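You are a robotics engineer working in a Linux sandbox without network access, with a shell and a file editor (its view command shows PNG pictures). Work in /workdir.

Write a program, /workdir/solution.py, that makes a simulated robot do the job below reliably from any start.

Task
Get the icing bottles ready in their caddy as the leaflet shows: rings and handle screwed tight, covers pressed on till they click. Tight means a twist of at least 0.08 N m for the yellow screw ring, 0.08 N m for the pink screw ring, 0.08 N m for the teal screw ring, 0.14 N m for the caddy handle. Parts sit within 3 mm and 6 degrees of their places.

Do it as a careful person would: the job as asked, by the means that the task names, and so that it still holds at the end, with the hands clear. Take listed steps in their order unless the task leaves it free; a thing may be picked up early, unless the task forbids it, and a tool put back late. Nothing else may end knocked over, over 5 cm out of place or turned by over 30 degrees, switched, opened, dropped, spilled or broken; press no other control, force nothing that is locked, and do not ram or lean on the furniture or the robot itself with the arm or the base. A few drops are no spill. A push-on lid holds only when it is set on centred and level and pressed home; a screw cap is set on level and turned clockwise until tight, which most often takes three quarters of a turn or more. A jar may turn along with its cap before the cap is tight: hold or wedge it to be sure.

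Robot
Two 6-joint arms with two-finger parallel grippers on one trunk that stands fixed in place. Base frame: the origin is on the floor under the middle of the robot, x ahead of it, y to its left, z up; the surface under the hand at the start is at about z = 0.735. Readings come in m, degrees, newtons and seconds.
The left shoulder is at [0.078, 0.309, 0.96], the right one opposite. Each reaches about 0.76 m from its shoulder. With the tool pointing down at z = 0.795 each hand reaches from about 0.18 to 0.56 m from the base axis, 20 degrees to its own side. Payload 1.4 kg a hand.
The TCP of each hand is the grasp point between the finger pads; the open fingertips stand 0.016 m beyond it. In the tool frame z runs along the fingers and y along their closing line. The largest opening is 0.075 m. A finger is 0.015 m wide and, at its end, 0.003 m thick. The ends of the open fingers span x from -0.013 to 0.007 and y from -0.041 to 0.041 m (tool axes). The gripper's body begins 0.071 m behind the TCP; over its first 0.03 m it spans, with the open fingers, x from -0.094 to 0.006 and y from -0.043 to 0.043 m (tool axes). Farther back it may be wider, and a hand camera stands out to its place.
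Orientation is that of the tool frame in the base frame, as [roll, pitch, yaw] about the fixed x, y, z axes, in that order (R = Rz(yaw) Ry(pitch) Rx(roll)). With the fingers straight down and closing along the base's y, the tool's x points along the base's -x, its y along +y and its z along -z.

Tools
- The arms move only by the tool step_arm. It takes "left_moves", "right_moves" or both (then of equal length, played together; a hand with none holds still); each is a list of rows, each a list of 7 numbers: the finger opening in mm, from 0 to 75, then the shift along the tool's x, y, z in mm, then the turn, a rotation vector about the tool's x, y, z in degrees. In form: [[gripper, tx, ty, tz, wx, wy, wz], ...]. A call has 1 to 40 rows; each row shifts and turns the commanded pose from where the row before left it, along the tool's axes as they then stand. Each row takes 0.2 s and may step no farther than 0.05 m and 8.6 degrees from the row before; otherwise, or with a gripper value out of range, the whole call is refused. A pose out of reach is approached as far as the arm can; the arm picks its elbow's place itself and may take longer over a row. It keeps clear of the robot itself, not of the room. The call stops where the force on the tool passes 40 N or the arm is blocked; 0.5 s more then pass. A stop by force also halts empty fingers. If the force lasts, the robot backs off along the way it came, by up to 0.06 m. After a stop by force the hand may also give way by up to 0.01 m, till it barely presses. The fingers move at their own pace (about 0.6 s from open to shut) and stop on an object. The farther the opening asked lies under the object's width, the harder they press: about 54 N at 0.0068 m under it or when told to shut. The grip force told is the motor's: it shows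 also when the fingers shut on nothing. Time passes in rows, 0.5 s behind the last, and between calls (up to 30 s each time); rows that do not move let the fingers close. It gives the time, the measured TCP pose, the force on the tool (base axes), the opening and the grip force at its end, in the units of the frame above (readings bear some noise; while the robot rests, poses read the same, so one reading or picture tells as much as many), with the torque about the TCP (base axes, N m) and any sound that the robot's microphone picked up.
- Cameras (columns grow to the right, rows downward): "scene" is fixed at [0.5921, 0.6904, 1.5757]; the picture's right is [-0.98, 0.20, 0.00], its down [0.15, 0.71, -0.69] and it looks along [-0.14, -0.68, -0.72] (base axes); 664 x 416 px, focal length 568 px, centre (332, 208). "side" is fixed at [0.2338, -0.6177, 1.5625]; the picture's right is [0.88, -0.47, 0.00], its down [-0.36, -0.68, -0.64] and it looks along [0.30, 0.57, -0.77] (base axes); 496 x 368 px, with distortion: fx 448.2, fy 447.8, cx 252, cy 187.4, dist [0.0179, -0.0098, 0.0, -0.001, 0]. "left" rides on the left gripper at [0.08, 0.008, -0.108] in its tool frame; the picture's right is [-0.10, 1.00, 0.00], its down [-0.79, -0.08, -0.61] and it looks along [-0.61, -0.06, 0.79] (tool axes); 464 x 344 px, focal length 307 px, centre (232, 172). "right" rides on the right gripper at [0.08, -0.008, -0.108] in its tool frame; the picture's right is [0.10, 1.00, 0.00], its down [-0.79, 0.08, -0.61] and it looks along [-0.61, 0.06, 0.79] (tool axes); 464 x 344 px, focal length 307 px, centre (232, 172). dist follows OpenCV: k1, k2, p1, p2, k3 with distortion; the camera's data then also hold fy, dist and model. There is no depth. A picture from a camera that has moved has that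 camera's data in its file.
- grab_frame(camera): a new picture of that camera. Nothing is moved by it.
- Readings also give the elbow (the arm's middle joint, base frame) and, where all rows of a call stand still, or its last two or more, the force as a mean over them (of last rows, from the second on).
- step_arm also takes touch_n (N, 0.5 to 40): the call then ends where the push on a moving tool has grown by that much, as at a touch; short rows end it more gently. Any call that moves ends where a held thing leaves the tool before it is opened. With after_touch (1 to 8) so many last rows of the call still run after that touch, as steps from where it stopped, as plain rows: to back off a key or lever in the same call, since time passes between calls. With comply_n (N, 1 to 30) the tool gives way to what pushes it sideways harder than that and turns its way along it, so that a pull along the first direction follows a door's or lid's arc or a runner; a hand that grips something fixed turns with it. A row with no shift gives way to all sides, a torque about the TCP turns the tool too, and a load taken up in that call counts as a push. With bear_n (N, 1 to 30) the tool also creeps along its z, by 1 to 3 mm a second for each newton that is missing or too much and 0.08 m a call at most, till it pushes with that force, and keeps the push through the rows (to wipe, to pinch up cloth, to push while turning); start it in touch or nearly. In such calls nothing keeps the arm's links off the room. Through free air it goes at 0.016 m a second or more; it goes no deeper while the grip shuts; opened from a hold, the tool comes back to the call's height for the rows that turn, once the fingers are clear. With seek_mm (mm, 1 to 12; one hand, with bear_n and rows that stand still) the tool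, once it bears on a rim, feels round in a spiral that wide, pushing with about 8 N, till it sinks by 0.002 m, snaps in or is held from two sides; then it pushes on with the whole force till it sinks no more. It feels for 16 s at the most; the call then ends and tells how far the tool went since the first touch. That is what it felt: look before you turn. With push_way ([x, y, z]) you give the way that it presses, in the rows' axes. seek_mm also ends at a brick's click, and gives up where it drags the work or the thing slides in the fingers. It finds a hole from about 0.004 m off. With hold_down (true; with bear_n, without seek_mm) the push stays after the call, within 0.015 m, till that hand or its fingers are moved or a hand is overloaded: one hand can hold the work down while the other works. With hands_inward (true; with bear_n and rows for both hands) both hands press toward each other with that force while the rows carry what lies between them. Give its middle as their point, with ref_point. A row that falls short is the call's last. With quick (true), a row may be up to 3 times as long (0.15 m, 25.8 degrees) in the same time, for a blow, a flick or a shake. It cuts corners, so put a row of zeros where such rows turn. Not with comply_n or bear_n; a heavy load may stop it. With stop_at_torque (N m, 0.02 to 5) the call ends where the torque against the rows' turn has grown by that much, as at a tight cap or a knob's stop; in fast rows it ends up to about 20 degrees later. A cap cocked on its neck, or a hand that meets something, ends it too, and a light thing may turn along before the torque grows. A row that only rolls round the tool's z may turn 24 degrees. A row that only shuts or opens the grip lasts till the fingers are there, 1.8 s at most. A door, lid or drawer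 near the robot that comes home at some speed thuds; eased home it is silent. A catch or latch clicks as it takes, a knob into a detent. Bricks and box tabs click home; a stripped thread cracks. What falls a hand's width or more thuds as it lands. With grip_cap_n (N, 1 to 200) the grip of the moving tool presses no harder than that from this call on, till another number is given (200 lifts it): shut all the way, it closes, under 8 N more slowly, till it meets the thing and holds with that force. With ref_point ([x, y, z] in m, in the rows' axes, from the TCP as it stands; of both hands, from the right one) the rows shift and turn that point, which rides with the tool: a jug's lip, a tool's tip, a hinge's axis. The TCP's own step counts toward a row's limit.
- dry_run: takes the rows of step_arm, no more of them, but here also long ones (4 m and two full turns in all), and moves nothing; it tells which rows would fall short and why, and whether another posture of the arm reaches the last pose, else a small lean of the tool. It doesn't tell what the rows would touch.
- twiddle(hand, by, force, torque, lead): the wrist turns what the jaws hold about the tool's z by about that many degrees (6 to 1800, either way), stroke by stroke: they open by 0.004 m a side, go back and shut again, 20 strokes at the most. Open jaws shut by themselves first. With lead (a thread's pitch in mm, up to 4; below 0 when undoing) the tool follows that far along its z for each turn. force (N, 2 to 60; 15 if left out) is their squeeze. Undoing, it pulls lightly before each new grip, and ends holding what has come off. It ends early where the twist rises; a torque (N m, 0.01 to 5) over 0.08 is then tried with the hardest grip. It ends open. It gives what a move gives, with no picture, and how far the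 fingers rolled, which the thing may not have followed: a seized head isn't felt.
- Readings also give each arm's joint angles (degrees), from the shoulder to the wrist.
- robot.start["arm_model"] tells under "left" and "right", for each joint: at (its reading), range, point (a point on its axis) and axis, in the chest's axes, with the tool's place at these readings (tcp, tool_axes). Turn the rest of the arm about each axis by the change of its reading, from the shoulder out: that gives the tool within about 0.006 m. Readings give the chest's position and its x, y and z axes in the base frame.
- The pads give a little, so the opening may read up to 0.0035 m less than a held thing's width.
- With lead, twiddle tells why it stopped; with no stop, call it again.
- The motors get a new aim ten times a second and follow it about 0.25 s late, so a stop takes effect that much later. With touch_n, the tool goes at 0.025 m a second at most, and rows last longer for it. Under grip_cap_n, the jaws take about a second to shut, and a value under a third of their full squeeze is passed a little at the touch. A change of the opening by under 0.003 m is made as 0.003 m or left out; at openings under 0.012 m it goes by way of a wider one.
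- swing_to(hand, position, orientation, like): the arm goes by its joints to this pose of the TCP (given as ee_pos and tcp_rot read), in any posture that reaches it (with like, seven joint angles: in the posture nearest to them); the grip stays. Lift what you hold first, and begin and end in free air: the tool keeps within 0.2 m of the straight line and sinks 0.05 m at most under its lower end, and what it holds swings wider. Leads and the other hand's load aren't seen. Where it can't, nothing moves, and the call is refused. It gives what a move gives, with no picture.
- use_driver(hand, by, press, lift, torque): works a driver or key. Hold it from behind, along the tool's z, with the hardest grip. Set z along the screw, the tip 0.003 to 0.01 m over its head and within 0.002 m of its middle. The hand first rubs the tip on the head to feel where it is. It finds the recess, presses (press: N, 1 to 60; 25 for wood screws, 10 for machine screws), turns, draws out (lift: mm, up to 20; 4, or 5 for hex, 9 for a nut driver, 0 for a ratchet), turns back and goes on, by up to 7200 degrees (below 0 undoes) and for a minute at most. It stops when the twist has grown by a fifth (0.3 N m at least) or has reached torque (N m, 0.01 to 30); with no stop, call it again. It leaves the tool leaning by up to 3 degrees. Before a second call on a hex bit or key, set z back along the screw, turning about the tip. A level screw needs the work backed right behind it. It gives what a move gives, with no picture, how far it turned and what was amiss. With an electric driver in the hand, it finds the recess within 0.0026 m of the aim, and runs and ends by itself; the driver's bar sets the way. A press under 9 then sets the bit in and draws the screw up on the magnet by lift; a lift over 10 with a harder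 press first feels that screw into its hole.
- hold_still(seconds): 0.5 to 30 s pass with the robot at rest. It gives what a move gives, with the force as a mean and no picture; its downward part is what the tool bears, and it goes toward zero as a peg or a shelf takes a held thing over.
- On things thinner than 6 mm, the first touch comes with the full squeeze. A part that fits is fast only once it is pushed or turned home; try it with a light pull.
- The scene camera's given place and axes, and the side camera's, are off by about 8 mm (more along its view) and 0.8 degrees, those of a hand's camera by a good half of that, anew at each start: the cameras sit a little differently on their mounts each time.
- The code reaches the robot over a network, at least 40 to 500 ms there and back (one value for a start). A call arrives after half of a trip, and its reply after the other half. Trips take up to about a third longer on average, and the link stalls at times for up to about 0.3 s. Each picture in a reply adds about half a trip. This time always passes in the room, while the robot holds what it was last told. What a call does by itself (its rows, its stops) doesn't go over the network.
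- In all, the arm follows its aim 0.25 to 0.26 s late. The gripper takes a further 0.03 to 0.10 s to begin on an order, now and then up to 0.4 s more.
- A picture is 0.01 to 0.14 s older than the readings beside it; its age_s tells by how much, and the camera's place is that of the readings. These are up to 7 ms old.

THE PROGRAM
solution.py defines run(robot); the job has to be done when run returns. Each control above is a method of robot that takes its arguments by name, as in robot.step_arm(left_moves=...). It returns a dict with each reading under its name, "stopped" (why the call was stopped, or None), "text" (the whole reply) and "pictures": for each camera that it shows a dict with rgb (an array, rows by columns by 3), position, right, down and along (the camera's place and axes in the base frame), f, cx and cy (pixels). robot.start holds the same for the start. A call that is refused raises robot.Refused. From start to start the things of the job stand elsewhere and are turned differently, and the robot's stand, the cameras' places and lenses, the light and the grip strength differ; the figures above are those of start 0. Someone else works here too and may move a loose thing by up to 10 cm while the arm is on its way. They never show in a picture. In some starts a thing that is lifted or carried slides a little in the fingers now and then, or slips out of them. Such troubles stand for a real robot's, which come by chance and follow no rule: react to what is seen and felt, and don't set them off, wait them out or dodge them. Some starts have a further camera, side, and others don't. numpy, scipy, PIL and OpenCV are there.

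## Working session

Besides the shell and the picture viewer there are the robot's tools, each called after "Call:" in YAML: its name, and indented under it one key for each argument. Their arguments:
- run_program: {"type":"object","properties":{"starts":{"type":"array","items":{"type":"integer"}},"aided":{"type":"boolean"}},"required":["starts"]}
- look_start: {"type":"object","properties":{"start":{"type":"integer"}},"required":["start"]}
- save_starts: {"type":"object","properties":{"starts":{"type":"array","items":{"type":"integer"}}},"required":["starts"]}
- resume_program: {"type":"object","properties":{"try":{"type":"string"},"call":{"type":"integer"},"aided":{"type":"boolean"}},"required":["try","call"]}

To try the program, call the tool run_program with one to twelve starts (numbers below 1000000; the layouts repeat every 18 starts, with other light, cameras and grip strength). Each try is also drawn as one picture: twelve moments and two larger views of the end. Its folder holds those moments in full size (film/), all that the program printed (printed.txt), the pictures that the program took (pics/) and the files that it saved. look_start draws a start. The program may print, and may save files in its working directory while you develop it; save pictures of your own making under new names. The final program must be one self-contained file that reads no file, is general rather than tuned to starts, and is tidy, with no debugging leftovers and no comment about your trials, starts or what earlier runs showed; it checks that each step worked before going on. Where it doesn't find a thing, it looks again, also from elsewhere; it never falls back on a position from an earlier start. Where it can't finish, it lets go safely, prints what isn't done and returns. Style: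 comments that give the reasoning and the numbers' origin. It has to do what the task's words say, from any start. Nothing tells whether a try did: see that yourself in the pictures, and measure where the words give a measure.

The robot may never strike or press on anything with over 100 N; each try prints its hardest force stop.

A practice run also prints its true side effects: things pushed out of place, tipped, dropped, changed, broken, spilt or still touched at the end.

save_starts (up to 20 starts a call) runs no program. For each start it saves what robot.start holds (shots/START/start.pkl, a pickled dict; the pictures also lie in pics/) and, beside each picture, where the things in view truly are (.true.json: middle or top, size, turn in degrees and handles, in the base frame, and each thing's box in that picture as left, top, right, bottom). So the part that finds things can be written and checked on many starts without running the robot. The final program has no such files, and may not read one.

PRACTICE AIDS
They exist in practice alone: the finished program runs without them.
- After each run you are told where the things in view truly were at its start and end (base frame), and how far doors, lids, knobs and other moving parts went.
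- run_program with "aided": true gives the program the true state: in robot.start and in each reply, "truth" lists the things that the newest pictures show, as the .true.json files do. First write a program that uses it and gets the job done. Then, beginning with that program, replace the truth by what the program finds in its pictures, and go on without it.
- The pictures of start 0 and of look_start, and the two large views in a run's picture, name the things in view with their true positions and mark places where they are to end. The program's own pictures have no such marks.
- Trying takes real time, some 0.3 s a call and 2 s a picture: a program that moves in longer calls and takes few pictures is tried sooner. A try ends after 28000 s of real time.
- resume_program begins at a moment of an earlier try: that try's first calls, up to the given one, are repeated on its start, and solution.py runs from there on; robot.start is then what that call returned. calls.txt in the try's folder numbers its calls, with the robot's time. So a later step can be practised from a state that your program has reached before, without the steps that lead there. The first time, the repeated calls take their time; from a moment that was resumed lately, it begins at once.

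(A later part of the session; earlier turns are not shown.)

View /workdir/tmp/m703.png

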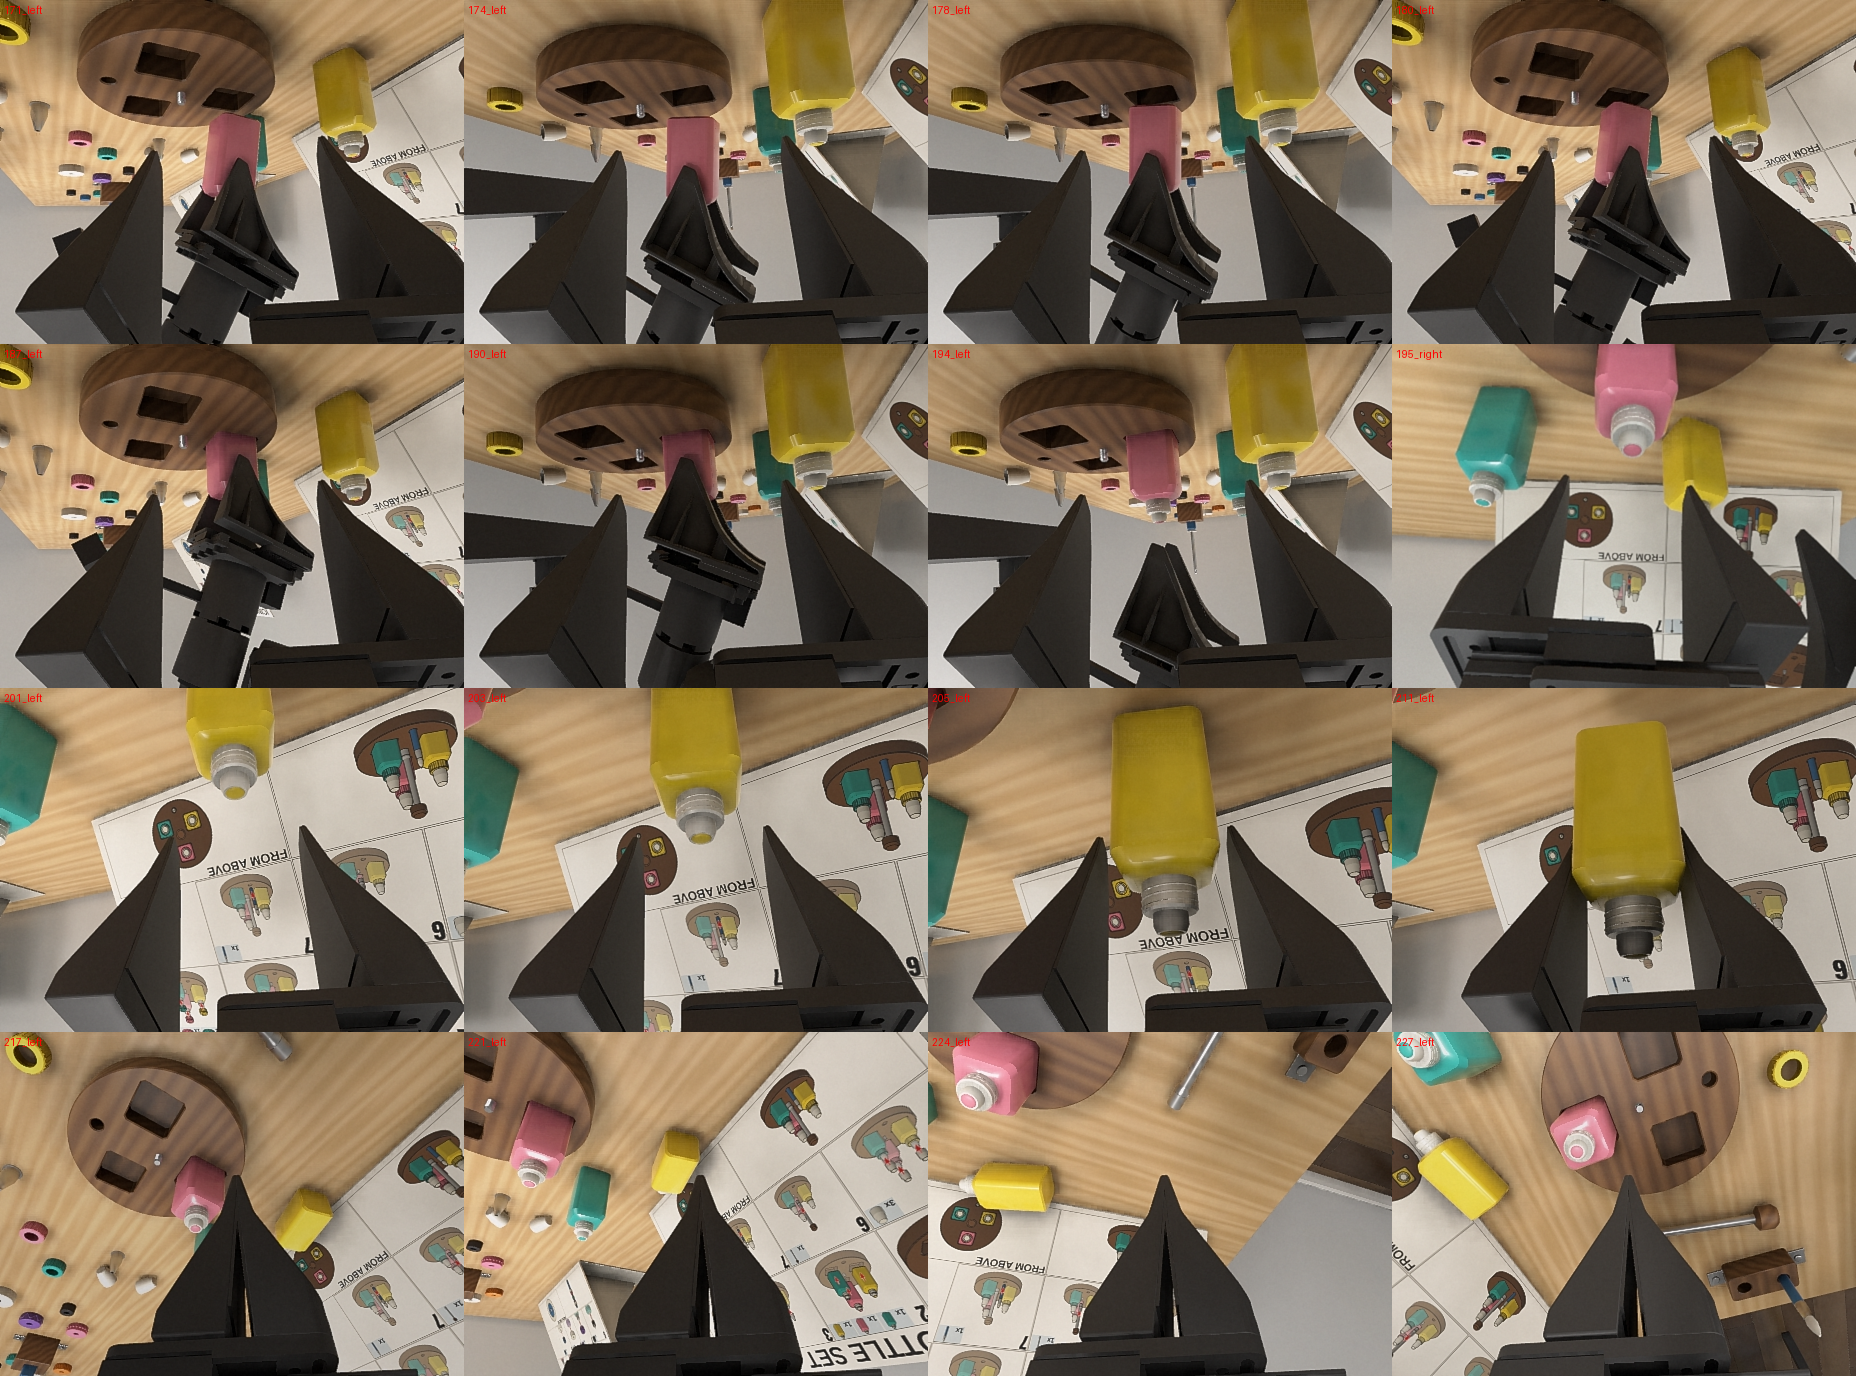

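```bash
cd /workdir; cat src/i_work.py
```

```text
# ---------------------------------------------------------------- looking at the work

class Lost(Trouble):
    """A part isn't where it was believed to be."""

    def __init__(self, part):
        super().__init__(f"the {part.name} is not where it was")
        self.part = part


# An outline that is in its right place is mostly borne out by 0.25 to 0.7; on the bare table by under 0.1.
BORNE_OUT, REFUTED = 0.17, 0.09


def examine(room, pictures, parts, reaches=(12, 8, 5, 3, 2)):
    """Fit parts to pictures. Returns for each how well its outline is borne out, 0 to 1; 0.2 if it is out of sight."""
    pairs = [(pic, part) for part in parts for pic in pictures]
    support = fit(pairs, room.bodies, reaches)
    say_fit(room, pairs, support)
    points = np.reshape([(s.sum(), len(s)) for s in support], (len(parts), -1, 2)).sum(1)
    return dict(zip(parts, (points[:, 0] + 2) / (points[:, 1] + 10)))


def loosen(arm):
    """Let fits slide and swivel the held part between the pads, from where it is now."""
    arm.load.parent.expect((2.5, 0.3, 2.5), (0.7, 2.5, 0.7))


def find_in_hand(room, arm, pictures, setting=()):
    """Find how the held part sits between the pads, after fitting the hand and the parts of the setting round it.

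    It may have slid by more than the edges on it are apart, so its fit is started from several poses.
    """
    part, grip, bodies = arm.load, arm.load.parent, room.bodies
    if arm.width < arm.load_width - 5 * MM:
        raise Lost(part)
    if setting:
        arm.tool.sigma[:3] = 1.5 * MM
        fit([(pic, body) for body in (arm.tool, *setting) for pic in pictures], bodies, (12, 8, 5, 3, 2))
    lever = norm(apply(part.local, part.balls[:, :3])).max() + 0.02
    across, along, swivel = np.eye(6)[[0, 2, 4]] * np.array([[MM], [MM], [MM / lever]])
    steps = [k * way for way in (across, along, swivel) for k in (-8, -4, 4, 8)] + [0 * swivel, -12 * swivel, 12 * swivel]
    for scale in (1, 2.5):
        start, tries = grip.local, []
        with held_fast(pic.frame.parent for pic in pictures):
            for step in steps:
                grip.local = start @ nudge(scale * step)
                support = np.concatenate(fit([(pic, part) for pic in pictures], bodies, (8, 5, 3, 2)))
                # Chance edges bear an outline out by about 0.12. Slips are rare, but of any size.
                tries.append(((support - 0.12).sum() - 2 * np.log1p((grip.offset() / grip.sigma) ** 2 / 4).sum(), grip.local))
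        grip.local = max(tries, key=lambda entry: entry[0])[1]
        if (np.abs(grip.offset()) > 1.5 * grip.sigma).any():
            loosen(arm)
        support = examine(room, pictures, [part, arm.tool, *setting], (3, 2))
        if support[part] > BORNE_OUT:
            break
    say('  in hand', step_of(inv(shift(*PADS)) @ grip.local) / U6, 'width %.1f' % (arm.width / MM), '%.2f' % support[part])
    return support


def clear_route(room, arm, q):
    """The legs of a way to a posture that keeps clear of the other arm, or None."""
    if np.abs(q - arm.q).max() < 2 * DEG:
        return []
    try:
        return room.route(arm, q, shy=True)
    except Trouble:
        return None


def lookouts(room, arm, seat, points, postures, count):
    """One or two postures in which the other hand's camera sees both sides of a part, at some points on its axis.

    They keep clear of the arm in the given postures, and look across the line of sight of its camera and of each other.
    """
    other, target = arm.partner, points.mean(0)
    other.opening = FULL_OPENING
    q, eyes = room.views(other, target, 120, np.arange(0.18, 0.56, 0.03))
    moves = 0.4 * np.abs(q - other.q).max(1) + 0.7
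    seen = apply(inv(other.T @ other.camera.local), target)
    if other.width > 0.07 and (np.abs(seen[:2] * 307 - np.array([0, -45]) * seen[Z]) < 45 * seen[Z]).all():
        q, eyes, moves = np.vstack([q, other.q]), np.vstack([eyes, apply(other.T, other.camera.local[:3, 3])]), np.r_[moves, 0]
    distance, way = norm(eyes - target), unit(eyes - target)
    sides = points[:, None, None] + np.array([-1, 1])[:, None, None] * unit(np.cross(way, UP)) * seat.part.spans[0, 2]
    hiders = [part for part in room.parts[1:] if part not in [seat.part] + seat.stack] + [arm.tool]
    shown = unhidden(np.broadcast_to(eyes, sides.shape).reshape(-1, 3), sides.reshape(-1, 3), hiders, 2 * MM)
    shown = shown.reshape(-1, len(q))
    line = np.concatenate([target + way[:, None] * np.arange(0.035, 0.2, 0.012)[:, None], np.zeros((len(q), 14, 1))], 2)
    behind_arm = ramp(-gap_between(line, arm_balls(arm.chain, arm.q)), -0.015, 0.005)
    # The hand's own camera doesn't see the handle's foot, so there its direction doesn't matter.
    own = unit(apply(arm.T, arm.camera.local[:3, 3]) - target) * (seat.part.kind != "handle")
    # The best views are near, across the other camera's, about 25 degrees over level, unhidden and soon reached.
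    cost = (distance / 0.1 + 3 * (way @ own) ** 2 + 6 * (way[:, Z] - 0.4) ** 2 + 6 * (1 - shown.mean(0)) + 4 * behind_arm
            + moves + other.aversion(q))
    busy, sectors, best = bulk_of(arm, postures).reshape(-1, 4), np.round(bearing(way) / (10 * DEG)), []
    for sector in np.unique(sectors):
        rows = np.nonzero(sectors == sector)[0]
        rows = rows[np.argsort(cost[rows])][:60]
        best += islice((k for k in rows if gap_between(busy, bulk_of(other, q[k])) > ARM_GAP + 6 * MM), 1)
    choices = [(count * cost[k] + 12 * (count - 1), [k]) for k in best]
    if count > 1:
        choices += [(cost[i] + cost[k] + 0.6 / (math.sin(bearing(way[i]) - bearing(way[k])) ** 2 + 0.01), [i, k])
                    for i, k in combinations(best, 2)]
    barred = set()
    for _, chosen in sorted(choices):
        if barred.isdisjoint(chosen):
            barred.update(k for k in chosen if clear_route(room, other, q[k]) is None)
        if barred.isdisjoint(chosen):
            for k in chosen: say('  watch d %.2f angle %.0f az %.0f elev %.0f shown %.2f arm %.1f cost %.1f' % (distance[k], np.arccos(way[k] @ own) / DEG, bearing(way[k]) / DEG, np.arcsin(way[k, Z]) / DEG, shown[:, k].mean(), behind_arm[k], cost[k]))
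            return q[chosen]
    raise Trouble("the other hand found no place to watch from")


def look_at_seat(room, arm, seat, views):
    """Fit a part that is at or over its seat, and what bears the seat, to pictures from both hands. Returns its support."""
    other, caddy, pictures = arm.partner, room.parts[0], []
    for q in in_order(other, views):
        legs = clear_route(room, other, q)
        if legs:
            room.follow(other, legs)
        if legs is not None:
            pictures.append(other.snap())
    pictures.append(arm.snap())
    caddy.parent.expect((1, 1, 0.2), (0, 0, 0.6))
    setting = [caddy] + seat.stack
    support = find_in_hand(room, arm, pictures, setting) if arm.load else examine(room, pictures, [seat.part] + setting)
    if support[caddy] < REFUTED:
        raise Lost(caddy)
    return support[seat.part]


def borne_by(part, base):
    """Whether a part is the base or sits on it, directly or by way of others."""
    return part is base or isinstance(part, Frame) and borne_by(part.parent, base)


def find_again(room, part):
    """Look for a part near where it last was, then all over the table, in any way that it may rest."""
    last = part.middle
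    riders = [other for other in room.parts if borne_by(other, part)]
    others = [other for other in room.parts if other not in riders and all(other is not arm.load for arm in room.arms)]
    # Until it is found it may stand anywhere within the 10 cm by which things get moved.
    room.doubts = [(*last[:2], *last[:2], 0.1 + part.width / 2, top_of(riders))]
    pictures = []
    for low, high, count in ((last - 0.13, last + 0.13, 4), (last - 0.16, last + 0.16, 4), (*SEARCH_AREA, 14)):
        pictures += look_over(room, cells_in(low, high, 0.03), count, [pic.eye for pic in pictures])
        with held_fast(pic.frame.parent for pic in pictures):
            found = candidates(pictures, part.kind, part.colour, others, range(len(RESTS[part.kind])))
        say('  find', part.name, [('%.2f' % s, p.rest, p.middle / MM) for s, p in found[:3]], tstr(room.arms[0].robot, part))
        # What the map has as a fixture isn't it, and a find far off has to be a clear one.
        found = [(score - 0.15 * ramp(norm(find.middle - last), 0.15, 0.3), find) for score, find in found
                 if part.kind == "brush" or gap_to_posts(np.r_[find.middle[:2], TABLE_Z, 0][None], room.fixtures) > 0]
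        score, find = max(found, key=lambda entry: entry[0], default=(0, None))
        if score > ENOUGH[part.kind]:
            room.doubts, part.fresh, spot = [], True, find.parent.local
            if part.kind == "caddy":
                # With bottles in it the caddy looks much the same after a third of a turn.
                angle = bearing((inv(part.parent.local) @ spot)[:3, X])
                spot = spot @ turn(Z, wrap(angle, 120 * DEG) - angle)
            return part.lay(spot, find.rest)
    raise Trouble(f"the {part.name} was not found again")


# ---------------------------------------------------------------- taking and leaving parts

# The grip (N) for carrying and for setting in. Small round parts creep out of a hard grip, so it is kept light until they
# have to be steered against something. The handle is carried by its end, which takes the hardest.
SQUEEZE = {"bottle": (30, 30), "nozzle": (12, 20), "ring": (12, 25), "cover": (12, 25), "handle": (50, 50), "brush": (12, 25)}


def above(arm, T, distance):
    """The postures from a tool pose straight up."""
    return raised(arm.chain, arm.chain.ik(T), T[Z, 3] + distance)


def rise(arm, distance):
    """Lift the hand straight up."""
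    path = raised(arm.chain, arm.q, arm.T[Z, 3] + distance)
    return len(path) > 1 and arm.drive(paced(arm.chain, path, 0.5))


def top_of(parts):
    return max(post[5] for part in parts for post in part.posts)


def reach_for(room, arm, part, tool, width, stack=()):
    """Bring the open fingers round a part from above, correcting the aim by pictures. Returns the aim in the part's frame."""
    hold = inv(part.T) @ tool
    arm.opening = min(width + 2 * FINGER_GAP, FULL_OPENING)
    clear = top_of([part, *stack]) - TABLE_Z - height(carried(tool, finger_balls(arm.opening)))
    path = above(arm, tool, clear + 0.018)
    room.make_way(arm, path)
    room.travel(arm, path[-1])
    part.shade()
    # The aim is put right while the fingertips are still over the part, and once more when they are beside it.
    for look, level in enumerate((max(clear + 3 * MM, 8 * MM), 8 * MM, None)):
        if part.rest is not None:
            part.parent.expect((2, 2, 0.3), part.parent.sigma[3:] / DEG)
        support = examine(room, [arm.snap()], [part, *stack], (6, 4, 2) if look else (12, 8, 5, 3, 2))[part]
        # What was found only just now, or sits in the caddy, gets the benefit of the doubt.
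        if support < (REFUTED if look or part.rest is None or part.fresh else BORNE_OUT):
            raise Lost(part)
        if level and not arm.go(shift(0, 0, level) @ part.T @ hold, 0.4, learn=True) and arm.stopped:
            raise Trouble(f"the hand was stopped on its way to the {part.name}: {arm.reply['stopped']}")
    part.fresh = False
    # The shoulder now and then sticks or jumps by some millimetres; what it did wrong is allowed for the next time.
    for slack in np.array([3.2, 3.8, 4.5]) * MM:
        arm.line_up(part.T @ hold, PADS, 1.2 * MM)
        arm.drop(shift(0, 0, -MM) @ part.T @ hold, PADS, learn=True)
        miss = apply(part.T @ hold, PADS) - apply(arm.T, PADS)
        say('  at', miss / MM, arm.force)
        if norm(miss[:2]) < slack + MM and abs(miss[Z]) < (8 * MM if part.kind == "bottle" else slack):
            return hold
    raise Trouble(f"the fingers did not get round the {part.name}")


def grip(arm, width, squeeze):
    """Shut the fingers, and tell whether they met something of this width. The pads give by up to 3.5 mm."""
    arm.set_fingers(0, grip_cap_n=squeeze)
    if squeeze > 24 or abs(arm.width - width + MM) > 2 * MM: say('  grip width %.1f of %.1f force %.1f' % (arm.width / MM, width / MM, arm.reply[arm.hand + '_grip_force']))
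    return abs(arm.width - width + MM) < 3.5 * MM


def pick_up(room, part, plan):
    """Take a part as planned, lift it, and see how it sits between the pads."""
    arm = plan.arm
    say('pick', part.name, arm.hand, 'lean %.0f cost %.1f rest %s' % (np.arccos(-plan.tool[Z, Z]) / DEG, plan.cost, plan.rest))
    hold = reach_for(room, arm, part, plan.tool, plan.width, plan.stack)
    if not grip(arm, plan.width, SQUEEZE[part.kind][0]):
        raise Lost(part)
    # The pads centre the part and square it up; it keeps only its offset in their plane.
    pads = shift(*PADS)
    offset = step_of(inv(arm.T @ pads) @ part.T @ hold @ pads) * (1, 0, 1, 0, 1, 0)
    part.attach(Frame(pads @ nudge(offset), arm.tool), inv(pads) @ plan.in_hand)
    arm.load, arm.load_width, arm.by_tips = part, arm.width, plan.shaky
    loosen(arm)
    rise(arm, 0.05)
    find_in_hand(room, arm, [arm.snap()])


def open_fingers(arm):
    arm.set_fingers(min(FULL_OPENING, arm.width + 2 * FINGER_GAP))


def withdraw(arm, parts):
    """Lift the open fingers clear of the parts."""
    rise(arm, top_of(parts) - arm.T[Z, 3] + 0.035)


def put_down(room, arm, plan):
    """Set the held part on the table as planned, let go, and check that it has stayed there."""
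    part = arm.load
    room.travel(arm, above(arm, plan.tool, 0.018)[-1])
    find_in_hand(room, arm, [arm.snap()])
    goal = plan.then @ inv(arm.in_hand)
    arm.go([shift(0, 0, 6 * MM) @ goal, shift(0, 0, -3 * MM) @ goal], 0.15)
    say('  put down', step_of(part.T @ inv(plan.then))[3:] / DEG, (part.T - plan.then)[:3, 3] / MM, arm.force)
    lies = RESTS[part.kind][plan.rest][0][X, Z] > 0.5
    part.lay(shift(*part.T[:2, 3], TABLE_Z) @ turn(Z, bearing(part.T[:3, Z if lies else X])), plan.rest)
    arm.load = None
    open_fingers(arm)
    withdraw(arm, [part])
    if examine(room, [arm.snap()], [part])[part] < REFUTED:
        raise Lost(part)


def next_aside(room, seats):
    """The part to move into the open next, with its plan, or None. Two moves of a part are all that can help."""
    for arm in room.arms:
        if arm.load:
            return None if arm.load is seats[0].part else (arm.load, Plan(room, arm.load))
    for part in in_the_way(room, seats):
        if room.moved.count(part) < 2:
            with suppress(Trouble):
                return part, Plan(room, part)
    return None


def make_room(room, seats):
    """Move into the open whatever is in the way. A part that is held out of its turn goes there too."""
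    for part, plan in iter(lambda: next_aside(room, seats), None):
        say('  aside', part.name, part.middle / MM, plan.then[:3, 3] / MM)
        if plan.arm.load:
            room.moved.append(part)
            put_down(room, plan.arm, plan)
        else:
            pick_up(room, part, plan)


def fetch(room, seat):
    """Take a part, by way of the table if need be, until it is held in a way that suits its seat."""
    for _ in range(10):
        plan = Plan(room, seat.part, seat)
        if not plan.arm.load:
            pick_up(room, seat.part, plan)
        elif plan.rest is None:
            return plan
        else:
            put_down(room, plan.arm, plan)
    raise Trouble(f"the {seat.part.name} could not be turned into a fitting grip")


# ---------------------------------------------------------------- setting a part into its seat

# Where to aim (mm, ahead and to the left of the hand) on each try, in case the pictures are off in the same way each time.
AIMS = [(0, 0), (0, 0), (-1.5, 0), (1.5, 0), (0, 1.5), (0, -1.5)]


def lead_in(room, arm, seat, planned, heading):
    """The tilted pose relative to the upright one, and the slide toward the wall, in the direction that suits the arm."""
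    if seat.part.kind not in LEAD_IN:
        return np.eye(4), np.eye(4)
    leads, slides = seat.leads(planned)
    widths, posts = np.full(len(leads), arm.width), room.posts([seat.part] + seat.stack)
    as_held, as_planned = (pose_costs(arm, seat.T @ shift(0, 0, seat.rim) @ leads @ hold, widths, posts, 0.015)
                           for hold in (inv(arm.in_hand), planned))
    # On meeting something a leaning hand gives way forward, which helps a slide that goes forward too.
    forward = (turn(Z, -heading) @ slides)[:, X, 3] * (seat.part.kind != "bottle")
    best = (np.minimum(as_held, as_planned + 10) - 300 * forward).argmin()
    say('  lead', best, as_held, as_planned)
    return leads[best], slides[best]


def hover(room, arm, seat, entry, views):
    """Set the held part just above the entry pose, as seen from several sides."""
    for last in (False, False, False, True):
        look_at_seat(room, arm, seat, views)
        off = step_of(inv(entry.T) @ arm.load.T)
        say('  over', off / U6)
        if last or norm(off[:2]) < 3 * MM and 3 * MM < off[Z] < 12 * MM and norm(off[3:]) < 1.5 * DEG:
            return
        arm.go(shift(0, 0, 7 * MM) @ entry.T @ inv(arm.in_hand), 0.3, learn=True)


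def enter(room, arm, seat, aim, lead, slide, views):
    """Lower the part from where it hovers. Returns whether it got past the rim and down."""
    part, from_part = arm.load, inv(arm.in_hand)

    def tool(level, pose=np.eye(4)):
        return seat.T @ aim @ shift(0, 0, level) @ pose @ from_part

    if seat.depth > seat.rim:
        # The nozzle's cone leads the way.
        arm.go(tool(seat.rim + 6 * MM), 0.15, learn=True)
    elif part.kind != "bottle":
        foot = arm.in_hand[:3, 3]
        arm.line_up(tool(seat.rim - MM, lead), foot, 0.5 * MM)
        arm.drop(tool(seat.rim - 3 * MM, lead), foot)
        say('  dropped', step_of(inv(seat.T @ shift(0, 0, seat.rim) @ lead) @ part.T) / U6, arm.force, tstr(arm.robot, part, True))
    if part.kind in LEAD_IN:
        if part.kind == "bottle":
            arm.go([tool(seat.rim + 2 * MM, lead), tool(seat.rim - 4 * MM, lead)], 0.1)
        arm.go([tool(seat.rim - 5 * MM, slide @ slide @ lead), tool(max(seat.rim - 11 * MM, -MM), slide)], 0.15)
        say('  slid', step_of(inv(seat.T) @ part.T) / U6, arm.force, tstr(arm.robot, part, True))
        if (part.T - seat.T)[Z, 3] > seat.rim - 1.5 * MM:
            return False
    arm.go(tool(-2 * MM), 0.1)
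    arm.press(3)
    say('  entered', step_of(inv(seat.T) @ part.T) / U6, arm.force, tstr(arm.robot, part, True))
    loosen(arm)
    look_at_seat(room, arm, seat, views)
    off = step_of(inv(seat.T) @ part.T)
    say('  seen', off / U6)
    # A part that has missed stands on the rim, or on the tip of the nozzle, far higher than these limits.
    return off[Z] < {"ring": 6 * MM, "cover": 6 * MM}.get(part.kind, seat.rim * 0.55) and norm(off[:2]) < 7 * MM


def insert(room, seat, plan):
    """Carry the held part to its seat and set it in. The fingers stay shut."""
    arm, part = plan.arm, seat.part
    seat.local = seat.local @ turn(Z, bearing((inv(seat.T) @ plan.then)[:3, X]))
    planned, meant = inv(seat.T) @ plan.tool, seat.T
    heading = bearing(planned[:3, Y]) - math.pi / 2
    lead, slide = lead_in(room, arm, seat, planned, heading)
    entry = Frame(shift(0, 0, seat.depth) @ lead, seat)
    path = np.vstack([above(arm, plan.tool, seat.depth + 0.06)[::2], above(arm, entry.T @ inv(arm.in_hand), 0.018)])
    room.make_way(arm, path)
    room.travel(arm, path[-1])
    arm.set_fingers(0, grip_cap_n=SQUEEZE[part.kind][1])
    # What has to show is the part's foot and what it goes on. For what the nozzle's cone guides, one view mostly does.
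    points = np.vstack([apply(seat.T, UP * seat.depth), apply(part.T, UP * np.array([[2], [8], [16]]) * MM)])
    for attempt, (ahead, left) in enumerate(np.multiply(AIMS, MM)):
        views = lookouts(room, arm, seat, points, path, 1 if seat.depth > seat.rim and not attempt else 2)
        hover(room, arm, seat, entry, views)
        if enter(room, arm, seat, turn(Z, heading) @ shift(ahead, left) @ turn(Z, -heading), lead, slide, views):
            part.attach(seat, np.eye(4), 0.6, (0.7, 0.7, 1.5 * (part.kind == "bottle")))
            arm.load, seat.turned, seat.pushed, seat.fast = None, 0.0, 0.0, not seat.thread and part.kind != "cover"
            return
        say('  NO ENTRY')
        arm.partner.bad_goals += list(views)
        short = (part.T - entry.T)[Z, 3]
        rise(arm, 0.008 - short)
        loosen(arm)
        # If the part never got down to the rim the posture is at fault, and if the caddy gives way the hand is pushing
        # on something. Aiming anew helps with neither.
        if short > 5 * MM or is_shaky(arm) or norm((seat.T - meant)[:2, 3]) > 6 * MM:
            break
    raise Trouble(f"the {part.name} did not go in")


# ---------------------------------------------------------------- screwing and pressing

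# With this squeeze (N) the pads slip at about 0.3 N m: over twice what is asked, and under the 0.4 N m that turns the caddy.
TWIST_SQUEEZE = {"ring": 15, "handle": 22}
# A running thread reads as up to 0.12 N m, one at its end as 0.2 to 0.4, or as less while the pads creep.
RUNNING, TIGHT = 0.125, 0.16
# A thread goes from running to the pads' slip within about 30 degrees, so two such bits take it all the way.
BIT = 20 * DEG
# A cover clicks at 20 to 25 N.
PRESSES = (22, 26, 30, 34)


def regrip(room, seat):
    """Put open fingers round a part in its seat, where the hand can turn it farthest with ease. Returns arm, hold and angle."""
    part = seat.part
    along, width, pad = GRIPS[part.kind][0]
    headings, options = np.arange(180, -180, -5) * DEG, []
    posts, grip_point = room.posts([part] + seat.stack), apply(part.T, UP * along * MM)
    for arm in room.arms:
        for lean in np.arange(0, 61, 5) * DEG:
            tools = shift(*grip_point) @ leaning(headings, lean) @ shift(*np.multiply(pad, -MM))
            cost = pose_costs(arm, tools, np.full(len(tools), width * MM), posts, 0.02)
            for steps in (6, 10, 14, 18, 24, 30) if seat.thread else (1,):
                worst = np.lib.stride_tricks.sliding_window_view(cost, steps + 1).max(1)
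                options.append((worst.min() + 30 / steps, arm, tools[worst.argmin()], steps * 5 * DEG))
    cost, arm, tool, angle = min(options, key=lambda option: option[0])
    say('  regrip', arm.hand, 'lean %.0f angle %.0f cost %.1f' % (np.arccos(-tool[Z, Z]) / DEG, angle / DEG, cost))
    if np.isinf(cost):
        raise Trouble(f"no way was found to grip the {part.name} in its place")
    room.make_way(arm, arm.chain.ik(about(part, np.linspace(0, angle, 8)) @ tool))
    return arm, reach_for(room, arm, part, tool, width * MM, seat.stack), angle


def stroke(arm, seat, angle):
    """Turn the gripped part by an angle, or until it is tight. Near the thread's end it goes in short bits.

    It counts as tight once the hand has gone on for two such bits against a hard twist. Pads that slip creep off
    the part, so the stroke ends when they begin to.
    """
    part, start, done, creeping = seat.part, arm.T, 0.0, False
    while done < angle - DEG and not seat.fast and not creeping:
        bit = min(angle - done, BIT if seat.pushed else max(BIT, seat.thread - 2 * BIT - seat.turned))
        turns = about(part, np.linspace(done, done + bit, 2 + int(bit / (5 * DEG)))[1:])
        goals = shift(0, 0, (arm.T - start)[Z, 3]) @ turns @ start
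        if not arm.go(goals, 0.8, bear=2):
            raise Trouble(f"turning the {part.name} was stopped: {arm.reply['stopped']}")
        done, seat.turned = done + bit, seat.turned + bit
        part.local = part.prior = shift(*part.local[:2, 3], -seat.travel * min(1, seat.turned / seat.thread))
        # The twist shows in the wrist's torque, and in how far the soft wrist trails: 0.15 N m a degree.
        trail = step_of(arm.T @ inv(goals[-1]))[5]
        twist = (arm.reply[arm.hand + "_wrist_torque"][Z] + 0.15 * trail / DEG) / 2
        say('   turn %.0f trail %.1f M %.2f twist %.2f' % (seat.turned / DEG, trail / DEG, arm.reply[arm.hand + "_wrist_torque"][Z], twist), (goals[-1] - arm.T)[:3, 3] / MM, tstr(arm.robot, part, True), tstr(arm.robot, seat.parent, True)[-17:], arm.reply.get('heard') or '')
        creeping = (seat.pushed or twist > RUNNING) and norm((goals[-1] - arm.T)[:2, 3]) > 2.7 * MM
        seat.pushed = seat.pushed + min(bit, BIT) if twist > TIGHT or creeping else seat.pushed * (twist > RUNNING)
        seat.fast = seat.pushed > 1.7 * BIT
    arm.drive([arm.q])
    return done


def screw(room, seat):
    """Turn a part stroke by stroke, gripping it anew each time, until it is tight. Returns the arm that did it."""
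    part = seat.part
    arm, hold, angle = regrip(room, seat)
    give_up = max(seat.turned, seat.thread) + 400 * DEG
    while not seat.fast:
        if seat.turned > give_up or not grip(arm, GRIPS[part.kind][0][1] * MM, TWIST_SQUEEZE[part.kind]):
            raise Trouble(f"the {part.name} did not come tight")
        done = stroke(arm, seat, angle)
        open_fingers(arm)
        if not seat.fast:
            arm.go(about(part, np.linspace(done, 0, 16)[1:]) @ part.T @ hold, 1.0, learn=True)
    return arm


def press_home(arm, seat, forces):
    """Press the gripped cover down, harder each time, until it clicks. That is done by friction, so with the hardest grip."""
    if not grip(arm, GRIPS["cover"][0][1] * MM, 50):
        return
    start = arm.T
    for force in forces:
        arm.press(force)
        say('   press', force, (arm.T - start)[:3, 3] / MM, step_of(arm.T @ inv(start))[3:] / DEG, tstr(arm.robot, seat.part, True), arm.reply.get('heard'), arm.reply['stopped'])
        seat.fast = any(word in str(arm.reply.get("heard")) for word in ("snap", "click"))
        if seat.fast or arm.stopped:
            break
        arm.go(shift(0, 0, (arm.T - start)[Z, 3]) @ start, 0.1)
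```

```bash
cd /workdir; cat src/h_plan.py
```

```text
# ---------------------------------------------------------------- choosing how to hold a part

# Grips across each kind: how far along its axis, the part's width there (mm) and the point of the pads.
GRIPS = {
    "bottle": [(62, 44, DEEP), (67, 44, TIP), (70, 44, EDGE)],
    "nozzle": [(12.5, 18, SHALLOW), (8, 18.1, TIP), (15, 17.5, EDGE)],
    "ring": [(11.5, 32.4, SHALLOW), (4.5, 32.4, SHALLOW), (8, 32.4, TIP), (14, 32.4, EDGE)],
    "cover": [(11.5, 24.3, SHALLOW), (5, 24.3, TIP), (17, 23.3, TIP), (23, 20, BRINK)],
    "handle": [(149, 29.8, SHALLOW), (149, 29.8, TIP), (149, 29.8, EDGE), (105, 11.9, SHALLOW), (105, 11.9, TIP),
               (45, 11.9, TIP)],
    "brush": [(56, 11.6, SHALLOW), (78, 11.4, SHALLOW), (58, 11.6, TIP)],
}
# The rests in which a part may be put down on its way, to be taken anew.
WAY_RESTS = {"bottle": (0,), "nozzle": (0,), "ring": (0, 2), "cover": (0, 1), "handle": (0,), "brush": (1,)}
# Each open finger stands this far off the part: twice what the arm may land off.
FINGER_GAP = 7 * MM
# Costs are about 1 for an easy pose and 4 for a tight one. Putting a part down on the way costs DETOUR more, and a grip
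# that is tight in several ways at once is AWKWARD.
DETOUR, AWKWARD = 2.5, 12
PAD_COSTS = {DEEP: 0, SHALLOW: 0, TIP: 2, EDGE: 14, BRINK: 10}


def about(part, angles):
    """Clockwise turns about the upright through a part's middle."""
    axis = shift(*part.middle)
    return axis @ turn(Z, -np.asarray(angles)) @ inv(axis)


def is_shaky(arm):
    """Whether the pads have a part only by their edges: it was taken so, or it is small and has slid across its axis."""
    slip = arm.load.parent.local[:3, 3] - PADS
    return arm.by_tips or arm.load.kind != "bottle" and norm(np.cross(slip, arm.in_hand[:3, Z])) > 5.5 * MM


class Holds:
    """Poses of the tool relative to a part, up to a turn about the part's axis, with the part's width between the pads."""

    def __init__(self, part, holder=None):
        holds = [(shift(0, 0, along * MM) @ leaning(0, lean), width * MM, pad)
                 for along, width, pad in GRIPS[part.kind] for lean in np.arange(-180, 180, 4) * DEG]
        if part.kind == "cover":
            # Held by its ends, a cover can be taken with the hand leaning across it.
            holds += [(shift(0, 0, part.length / 2) @ turn(X, math.pi / 2), part.length, pad) for pad in (TIP, BRINK)]
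        holds = [(pose @ shift(*np.multiply(pad, -MM)), width, pad) for pose, width, pad in holds]
        holds = [(pose, width, PAD_COSTS[pad], pad in (EDGE, BRINK)) for pose, width, pad in holds
                 if gap_between(carried(pose, BODY_BALLS), part.balls) > 3 * MM
                 and gap_between(carried(pose, finger_balls(width)), part.balls[part.balls[:, 3] > 0.75 * width]) > 3 * MM]
        if holder:
            # A part that is held as planned but for a few millimetres can go where it was planned to.
            planned = inv(shift(*PADS) @ part.local)
            slip = step_of(inv(shift(*PADS)) @ part.parent.local)
            near = norm(slip[:3]) < 6 * MM and norm(slip[3:]) < 12 * DEG
            holds += [(pose, holder.width, cost, is_shaky(holder))
                      for pose, cost in ((planned, 8 if near else 60), (inv(holder.in_hand), 0))]
        self.poses, self.width, self.cost, self.shaky = (np.array(column) for column in zip(*holds))
        self.square = part.kind == "bottle"


def pose_costs(arm, tools, widths, posts, lift):
    """How awkward each tool pose is, with the fingers open round a part; infinite if it can't be had or lifted from."""
    q = arm.chain.ik(tools)
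    cost, room = np.full(len(q), np.inf), arm.chain.joint_room(q)
    rows = room > 2 * DEG
    room[rows] = np.minimum(room[rows], arm.chain.joint_room(arm.chain.ik(shift(0, 0, lift) @ tools[rows])) + DEG)
    for width in set(widths):
        rows = np.nonzero((room > 2 * DEG) & (widths == width))[0]
        bulk, fingers = arm_balls(arm.chain, q[rows]), carried(tools[rows], finger_balls(width + 2 * FINGER_GAP))
        above = (height(bulk) > 2 * MM) & (height(fingers) > 0.5 * MM)
        rows, bulk, fingers = rows[above], bulk[above], fingers[above]
        gap = np.min([gap_to_posts(np.concatenate([bulk, fingers], 1), posts), height(bulk) + 2 * MM,
                      gap_to_posts(bulk, STAND) - 15 * MM], 0)
        lean = np.arccos(np.clip(-tools[rows, Z, Z], -1, 1))
        # Costs rise near things and near the joints' limits, with the hand's lean, and as its closing line slopes.
        cost[rows] = (np.where(gap > 2.5 * MM, 5 / (1 + (gap / (6 * MM)) ** 2), np.inf)
                      + 3 / (1 + (room[rows] / (5 * DEG)) ** 2)
                      + (lean / (45 * DEG)) ** 2 + 8 * tools[rows, Z, Y] ** 2 + arm.aversion(q[rows]))
    return cost


class Grips:
    """Every way in which either arm can hold a part at each of some spots. local is the part's pose at a spot.

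    A thorough search goes in finer steps, and lets the closing line slope by up to 41 degrees instead of 21.
    """

    def __init__(self, room, holds, spots, local, posts, lift, allowed=True, thorough=False):
        step, slope = (2, 0.66) if thorough else (10, 0.36)
        tools = local @ turn(Z, np.arange(0, 360, 90 if holds.square else step) * DEG) @ holds.poses[:, None]
        from_above = (np.abs(tools[..., Z, Y]) < slope) & (tools[..., Z, Z] < 0.1)
        self.hold, spin = np.nonzero(from_above & np.reshape(allowed, (-1, 1)))
        self.spots, self.tools, self.holds = spots, tools[self.hold, spin], holds
        self.cost = self.costs_at(room, spots, self.tools, posts, lift)

    def costs_at(self, room, spots, tools, posts, lift):
        """The cost for each arm, spot and way, worked out a few thousand at a time to spare memory."""
        shape, widths = (len(spots), len(self.hold)), self.holds.width[self.hold]
        cost = np.zeros((2,) + shape)
        for first in range(0, cost[0].size, 4000):
            spot, way = np.divmod(np.arange(first, min(first + 4000, cost[0].size)), shape[1])
            cost[:, spot, way] = [pose_costs(arm, spots[spot] @ tools[way], widths[way], posts, lift) for arm in room.arms]
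        return cost + self.holds.cost[self.hold] / 2

    def by_hold(self):
        """The least cost for each arm, spot and hold."""
        return np.stack([self.cost[..., self.hold == k].min(-1, initial=np.inf) for k in range(len(self.holds.width))], -1)

    def best(self, arm, hold, spot_costs=0):
        """The cost and the tool pose of the best way for one arm and hold, counting a further cost for each spot."""
        cost = np.where(self.hold == hold, self.cost[arm] + np.reshape(spot_costs, (-1, 1)), np.inf)
        if not cost.size:
            return np.inf, None
        spot, way = np.unravel_index(cost.argmin(), cost.shape)
        return cost[spot, way], self.spots[spot] @ self.tools[way]


def free_spots(room, part, rest):
    """Spots in the open, within easy reach, for a part in one of its rests."""
    local, period = RESTS[part.kind][rest]
    cells = cells_in((0.27, -0.36), (0.63, 0.37), 0.03)
    gap = gap_to_posts(np.column_stack([cells, np.full(len(cells), 0.03)])[:, None], room.posts([part]))
    cells = cells[np.argsort(-gap + 0.02 * norm(cells[:, :2] - (0.42, 0)))[:140]]
    which, yaw = grid(np.arange(len(cells)), np.arange(0, max(period, 1), 15 if period < 360 else 20) * DEG)
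    grip = apply(local, UP * GRIPS[part.kind][0][0] * MM)
    spots = shift(*cells[which].T) @ turn(Z, yaw) @ shift(*-grip[:2])
    balls = carried(spots @ local, part.balls)
    on_map = np.clip((balls[..., :2] - WORK_AREA[0]) / CELL, 0, np.array(room.free_table.shape) - 1)
    i, j = np.moveaxis(on_map.astype(int), -1, 0)
    good = (room.free_table[i, j] > balls[..., 3] + 0.02).all(1) & (gap_to_posts(balls, room.posts([part])) > 0.02)
    # Of many spots a spread-out few will do.
    kept = np.unique(which[good])
    return spots[good & np.isin(which, kept[::math.ceil(len(kept) / 30) or 1])]


def way_stops(room, part, holds, posts):
    """For each rest that a part may be put down in, the grips at the free spots."""
    return {rest: Grips(room, holds, free_spots(room, part, rest), RESTS[part.kind][rest][0], posts, 0.015)
            for rest in WAY_RESTS[part.kind]}


def first_grips(room, part, holds, but=()):
    """The ways to take a part where it is, as if some others weren't there, and its pose once the pads have it."""
    # The hand should come straight down past a bottle's top, and has to draw the brush straight out of its stand.
    lift, posts = {"bottle": 0.055, "brush": 0.04}.get(part.kind, 0.015), room.posts([part, *but])
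    # If there is no other way, the hand comes in slanting, and a small part is taken askew: the pads turn it square.
    searches = [(False, lift, 0), (True, lift, 0), (True, 0.6 * lift, 0), (True, 0.3 * lift, 0)]
    for thorough, lift, skew in searches + [(True, 0.005, skew) for skew in (20, -20, 30, -30) if part.length < 0.04]:
        squared = about(part, skew * DEG) @ part.T
        grips = Grips(room, holds, np.eye(4)[None], squared, posts, lift, thorough=thorough)
        if grips.cost.min(initial=np.inf) < (AWKWARD if thorough else 3):
            break
    return grips, squared


class Plan:
    """The cheapest way from where a part is to its seat, if need be by way of the table; with no seat, into the open.

    For a part that lies free it gives the arm, the tool's pose and the width to grip; for a held part the tool's pose
    at which to let go, and whether that is at the seat (rest is None) or on the table.
    """

    def __init__(self, room, part, seat=None):
        holder = next((arm for arm in room.arms if arm.load is part), None)
        holds = Holds(part, holder)
        self.stack = seat.stack if seat and part.rest is None else []
        # For each arm and hold: the cost of getting it, and the least cost from there on.
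        start, onward = np.full((2, 2, len(holds.width)), np.inf)
        if holder:
            start[room.arms.index(holder), -2:] = 0
        else:
            here, squared = first_grips(room, part, holds, self.stack)
            start = here.by_hold()[:, 0]
        ends = []
        if seat:
            final = seat.grips(room, holds)
            ends, onward = [(final, 0, None)], final.by_hold()[:, 0]
        if (start + onward).min() > DETOUR + 2.5:
            # A part that is left for later must be within reach once the caddy is full, 0.14 m tall and 0.16 m across.
            full = [] if seat else [(*room.parts[0].middle[:2], *room.parts[0].middle[:2], 0.08, TABLE_Z + 0.14)]
            stops = way_stops(room, part, holds, room.posts([part]) + full)
            costs = {rest: stop.by_hold() for rest, stop in stops.items()}
            for _ in range(3):
                # It is best left in its usual rest, in which it can't roll off.
                values = {rest: (cost + (onward[:, None] if seat else 10 * rest)).min((0, 2)) + DETOUR
                          for rest, cost in costs.items()}
                for rest, cost in costs.items():
                    onward = np.minimum(onward, (cost + values[rest][:, None]).min(1, initial=np.inf))
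            ends += [(stops[rest], values[rest], rest) for rest in stops]
        self.cost = (start + onward).min()
        if np.isinf(self.cost):
            raise Trouble(f"no way was found to move the {part.name}")
        index, hold = np.unravel_index((start + onward).argmin(), start.shape)
        self.arm, self.width, self.shaky = room.arms[index], holds.width[hold], holds.shaky[hold]
        _, self.tool, self.rest = min(((*grips.best(index, hold, value), rest) for grips, value, rest in ends),
                                      key=lambda end: end[0])
        self.then = self.tool @ inv(holds.poses[hold])
        if not holder:
            self.tool = here.best(index, hold)[1]
            self.in_hand = inv(self.tool) @ squared


@contextmanager
def as_if_filled(seats):
    """Let plans see these seats' parts in their places for a while."""
    saved = [(seat.part, seat.part.parent, seat.part.local) for seat in seats]
    for seat in seats:
        seat.part.parent, seat.part.local = seat, np.eye(4)
    try:
        yield
    finally:
        for part, parent, local in saved:
            part.parent, part.local = parent, local


def in_the_way(room, seats):
    """The loose parts that can be taken now but hardly when their turn comes, and those that keep the hand from others."""
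    def cost(part, but=()):
        return first_grips(room, part, Holds(part), but)[0].cost.min(initial=np.inf)

    parts = [seat.part for seat in seats]
    loose = [part for part in parts if part.rest is not None and part.kind != "brush"]
    for part in loose:
        with as_if_filled(seats[:parts.index(part)]):
            later = cost(part)
        if later < AWKWARD:
            continue
        if cost(part) < later - 2 * DETOUR:
            yield part
        # The hand and its camera reach about 0.2 m from the fingertips.
        near = [other for other in loose if other is not part and norm(other.middle - part.middle) < 0.2]
        if cost(part, near) < later - 2 * DETOUR:
            yield from sorted(near, key=lambda other: (cost(part, [other]), norm(other.middle - part.middle)))


# For each kind, in mm over the foot of what bears it: where its foot comes to rest when it is set on, the top of what it
# has to be lowered past, and where the close fit begins.
LEVELS = {"bottle": (POCKET_FLOOR, CADDY_TOP, CADDY_TOP), "nozzle": (94, 102, 102), "ring": (92, 127.7, 95),
          "cover": (100.5, 127.7, 108), "handle": (35.4, 42, 42), "brush": (POCKET_FLOOR, CADDY_TOP, CADDY_TOP)}
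# The threads, as felt and seen: the turn from being set on to their end (deg), and how far that draws the part down (mm).
THREADS = {"ring": (1695, 8.6), "handle": (1440, 5.4)}
# About as far as a hand can turn in the grip that it carried the part in.
FIRST_STROKE = 50 * DEG
# The fits leave under 1 mm of play and have no chamfer, and the arm lands up to 3 mm off. So these parts go in tilted (deg),
# with the low edge of the foot (mm from the axis) set back (mm) from the wall that it will be slid against.
LEAD_IN = {"bottle": (9, 26.5, 4.5), "brush": (12, 5.5, 2.5), "nozzle": (10, 8.3, -2.2)}


class Seat(Frame):
    """Where a part belongs, on the caddy or on a bottle. It is lowered into it from depth above; the close fit begins at rim.

    stack is what stands beneath it. turned is how far the part has been screwed on, and pushed how much of that
    was against the thread's end. fast tells that it needs no more screwing or pressing.
    """

    def __init__(self, part, parent, at=(0, 0), stack=()):
        level, top, rim = np.multiply(LEVELS[part.kind], MM)
        super().__init__(shift(*np.multiply(at, MM), level), parent)
        self.part, self.depth, self.rim, self.stack = part, top - level, rim - level, list(stack)
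        self.thread, self.travel = np.multiply(THREADS.get(part.kind, (0, 0)), (DEG, MM))
        self.turned, self.pushed, self.fast = 0.0, 0.0, False

    @property
    def filled(self):
        return self.part.parent is self

    def leads(self, tools):
        """For tool poses relative to the seat: each way to tilt the part for its entry, and the slide that goes with it."""
        tilt, edge, back = LEAD_IN[self.part.kind]
        # A bottle leads with a corner. Round parts tilt about the closing line, round which they are also least surely known.
        square = self.part.kind == "bottle"
        angles = np.radians([45, 135, 225, 315] if square else [90, -90])
        ways = turn(Z, np.add.outer(angles, bearing(tools[..., :3, Y]) * (not square)))
        tilted = shift((edge - back) * MM) @ turn(Y, tilt * DEG) @ shift(-edge * MM)
        return ways @ tilted @ inv(ways), ways @ shift(back * MM) @ inv(ways)

    def grips(self, room, holds):
        """The fingers have to stay above the part's foot, and a hand near level can't be lined up by its wrist."""
        fingers = carried(holds.poses, finger_balls(0.02))
        upright = (-holds.poses[:, Z, Z] > (-0.1 if self.part.kind == "handle" else 0.4)) & (np.abs(holds.poses[:, Z, Y]) < 0.2)
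        allowed = upright & ((fingers[..., Z] - fingers[..., 3]).min(1) > 0.5 * MM)
        posts, lift = room.posts([self.part] + self.stack), self.depth + 0.01
        grips = Grips(room, holds, self.T[None], np.eye(4), posts, lift, allowed)
        if self.thread:
            # What is screwed on gets its first turn in the same grip, so that the thread has it when the fingers open.
            turned = grips.costs_at(room, self.T @ turn(Z, -FIRST_STROKE * np.array([0.5, 1])), grips.tools, posts, 0)
            grips.cost = np.maximum(grips.cost, turned.max(1, keepdims=True))
        if self.part.kind in LEAD_IN:
            rim = self.T[None] @ shift(0, 0, self.rim)
            tilted = [grips.costs_at(room, rim, lead @ grips.tools, posts, 0.015) for lead in self.leads(grips.tools)[0]]
            grips.cost = np.maximum(grips.cost, np.min(tilted, 0))
        grips.cost += 12 * holds.shaky[grips.hold]
        return grips


def seats_in_order(parts):
    """The leaflet's steps: bottles, nozzles, rings, covers, handle, brush. Nozzles and covers fit any bottle."""
    kinds = {kind: [part for part in parts if part.kind == kind] for kind in RESTS}
    caddy, bottles = kinds["caddy"][0], {part.colour: part for part in kinds["bottle"]}
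    # The far bottle is served first, while nothing yet stands on those before it.
    colours = sorted(bottles, key=lambda colour: -apply(caddy.T, np.r_[POCKETS[colour], 0] * MM)[X])
    seats = [Seat(bottles[colour], caddy, POCKETS[colour]) for colour in colours]
    stacks = [[bottles[colour]] for colour in colours]
    for layer in (kinds["nozzle"], sorted(kinds["ring"], key=lambda ring: colours.index(ring.colour)), kinds["cover"]):
        for part, stack in zip(layer, stacks):
            seats.append(Seat(part, stack[0], stack=stack))
            stack.append(part)
    return seats + [Seat(kinds["handle"][0], caddy), Seat(kinds["brush"][0], caddy, BRUSH_HOLE)]
```

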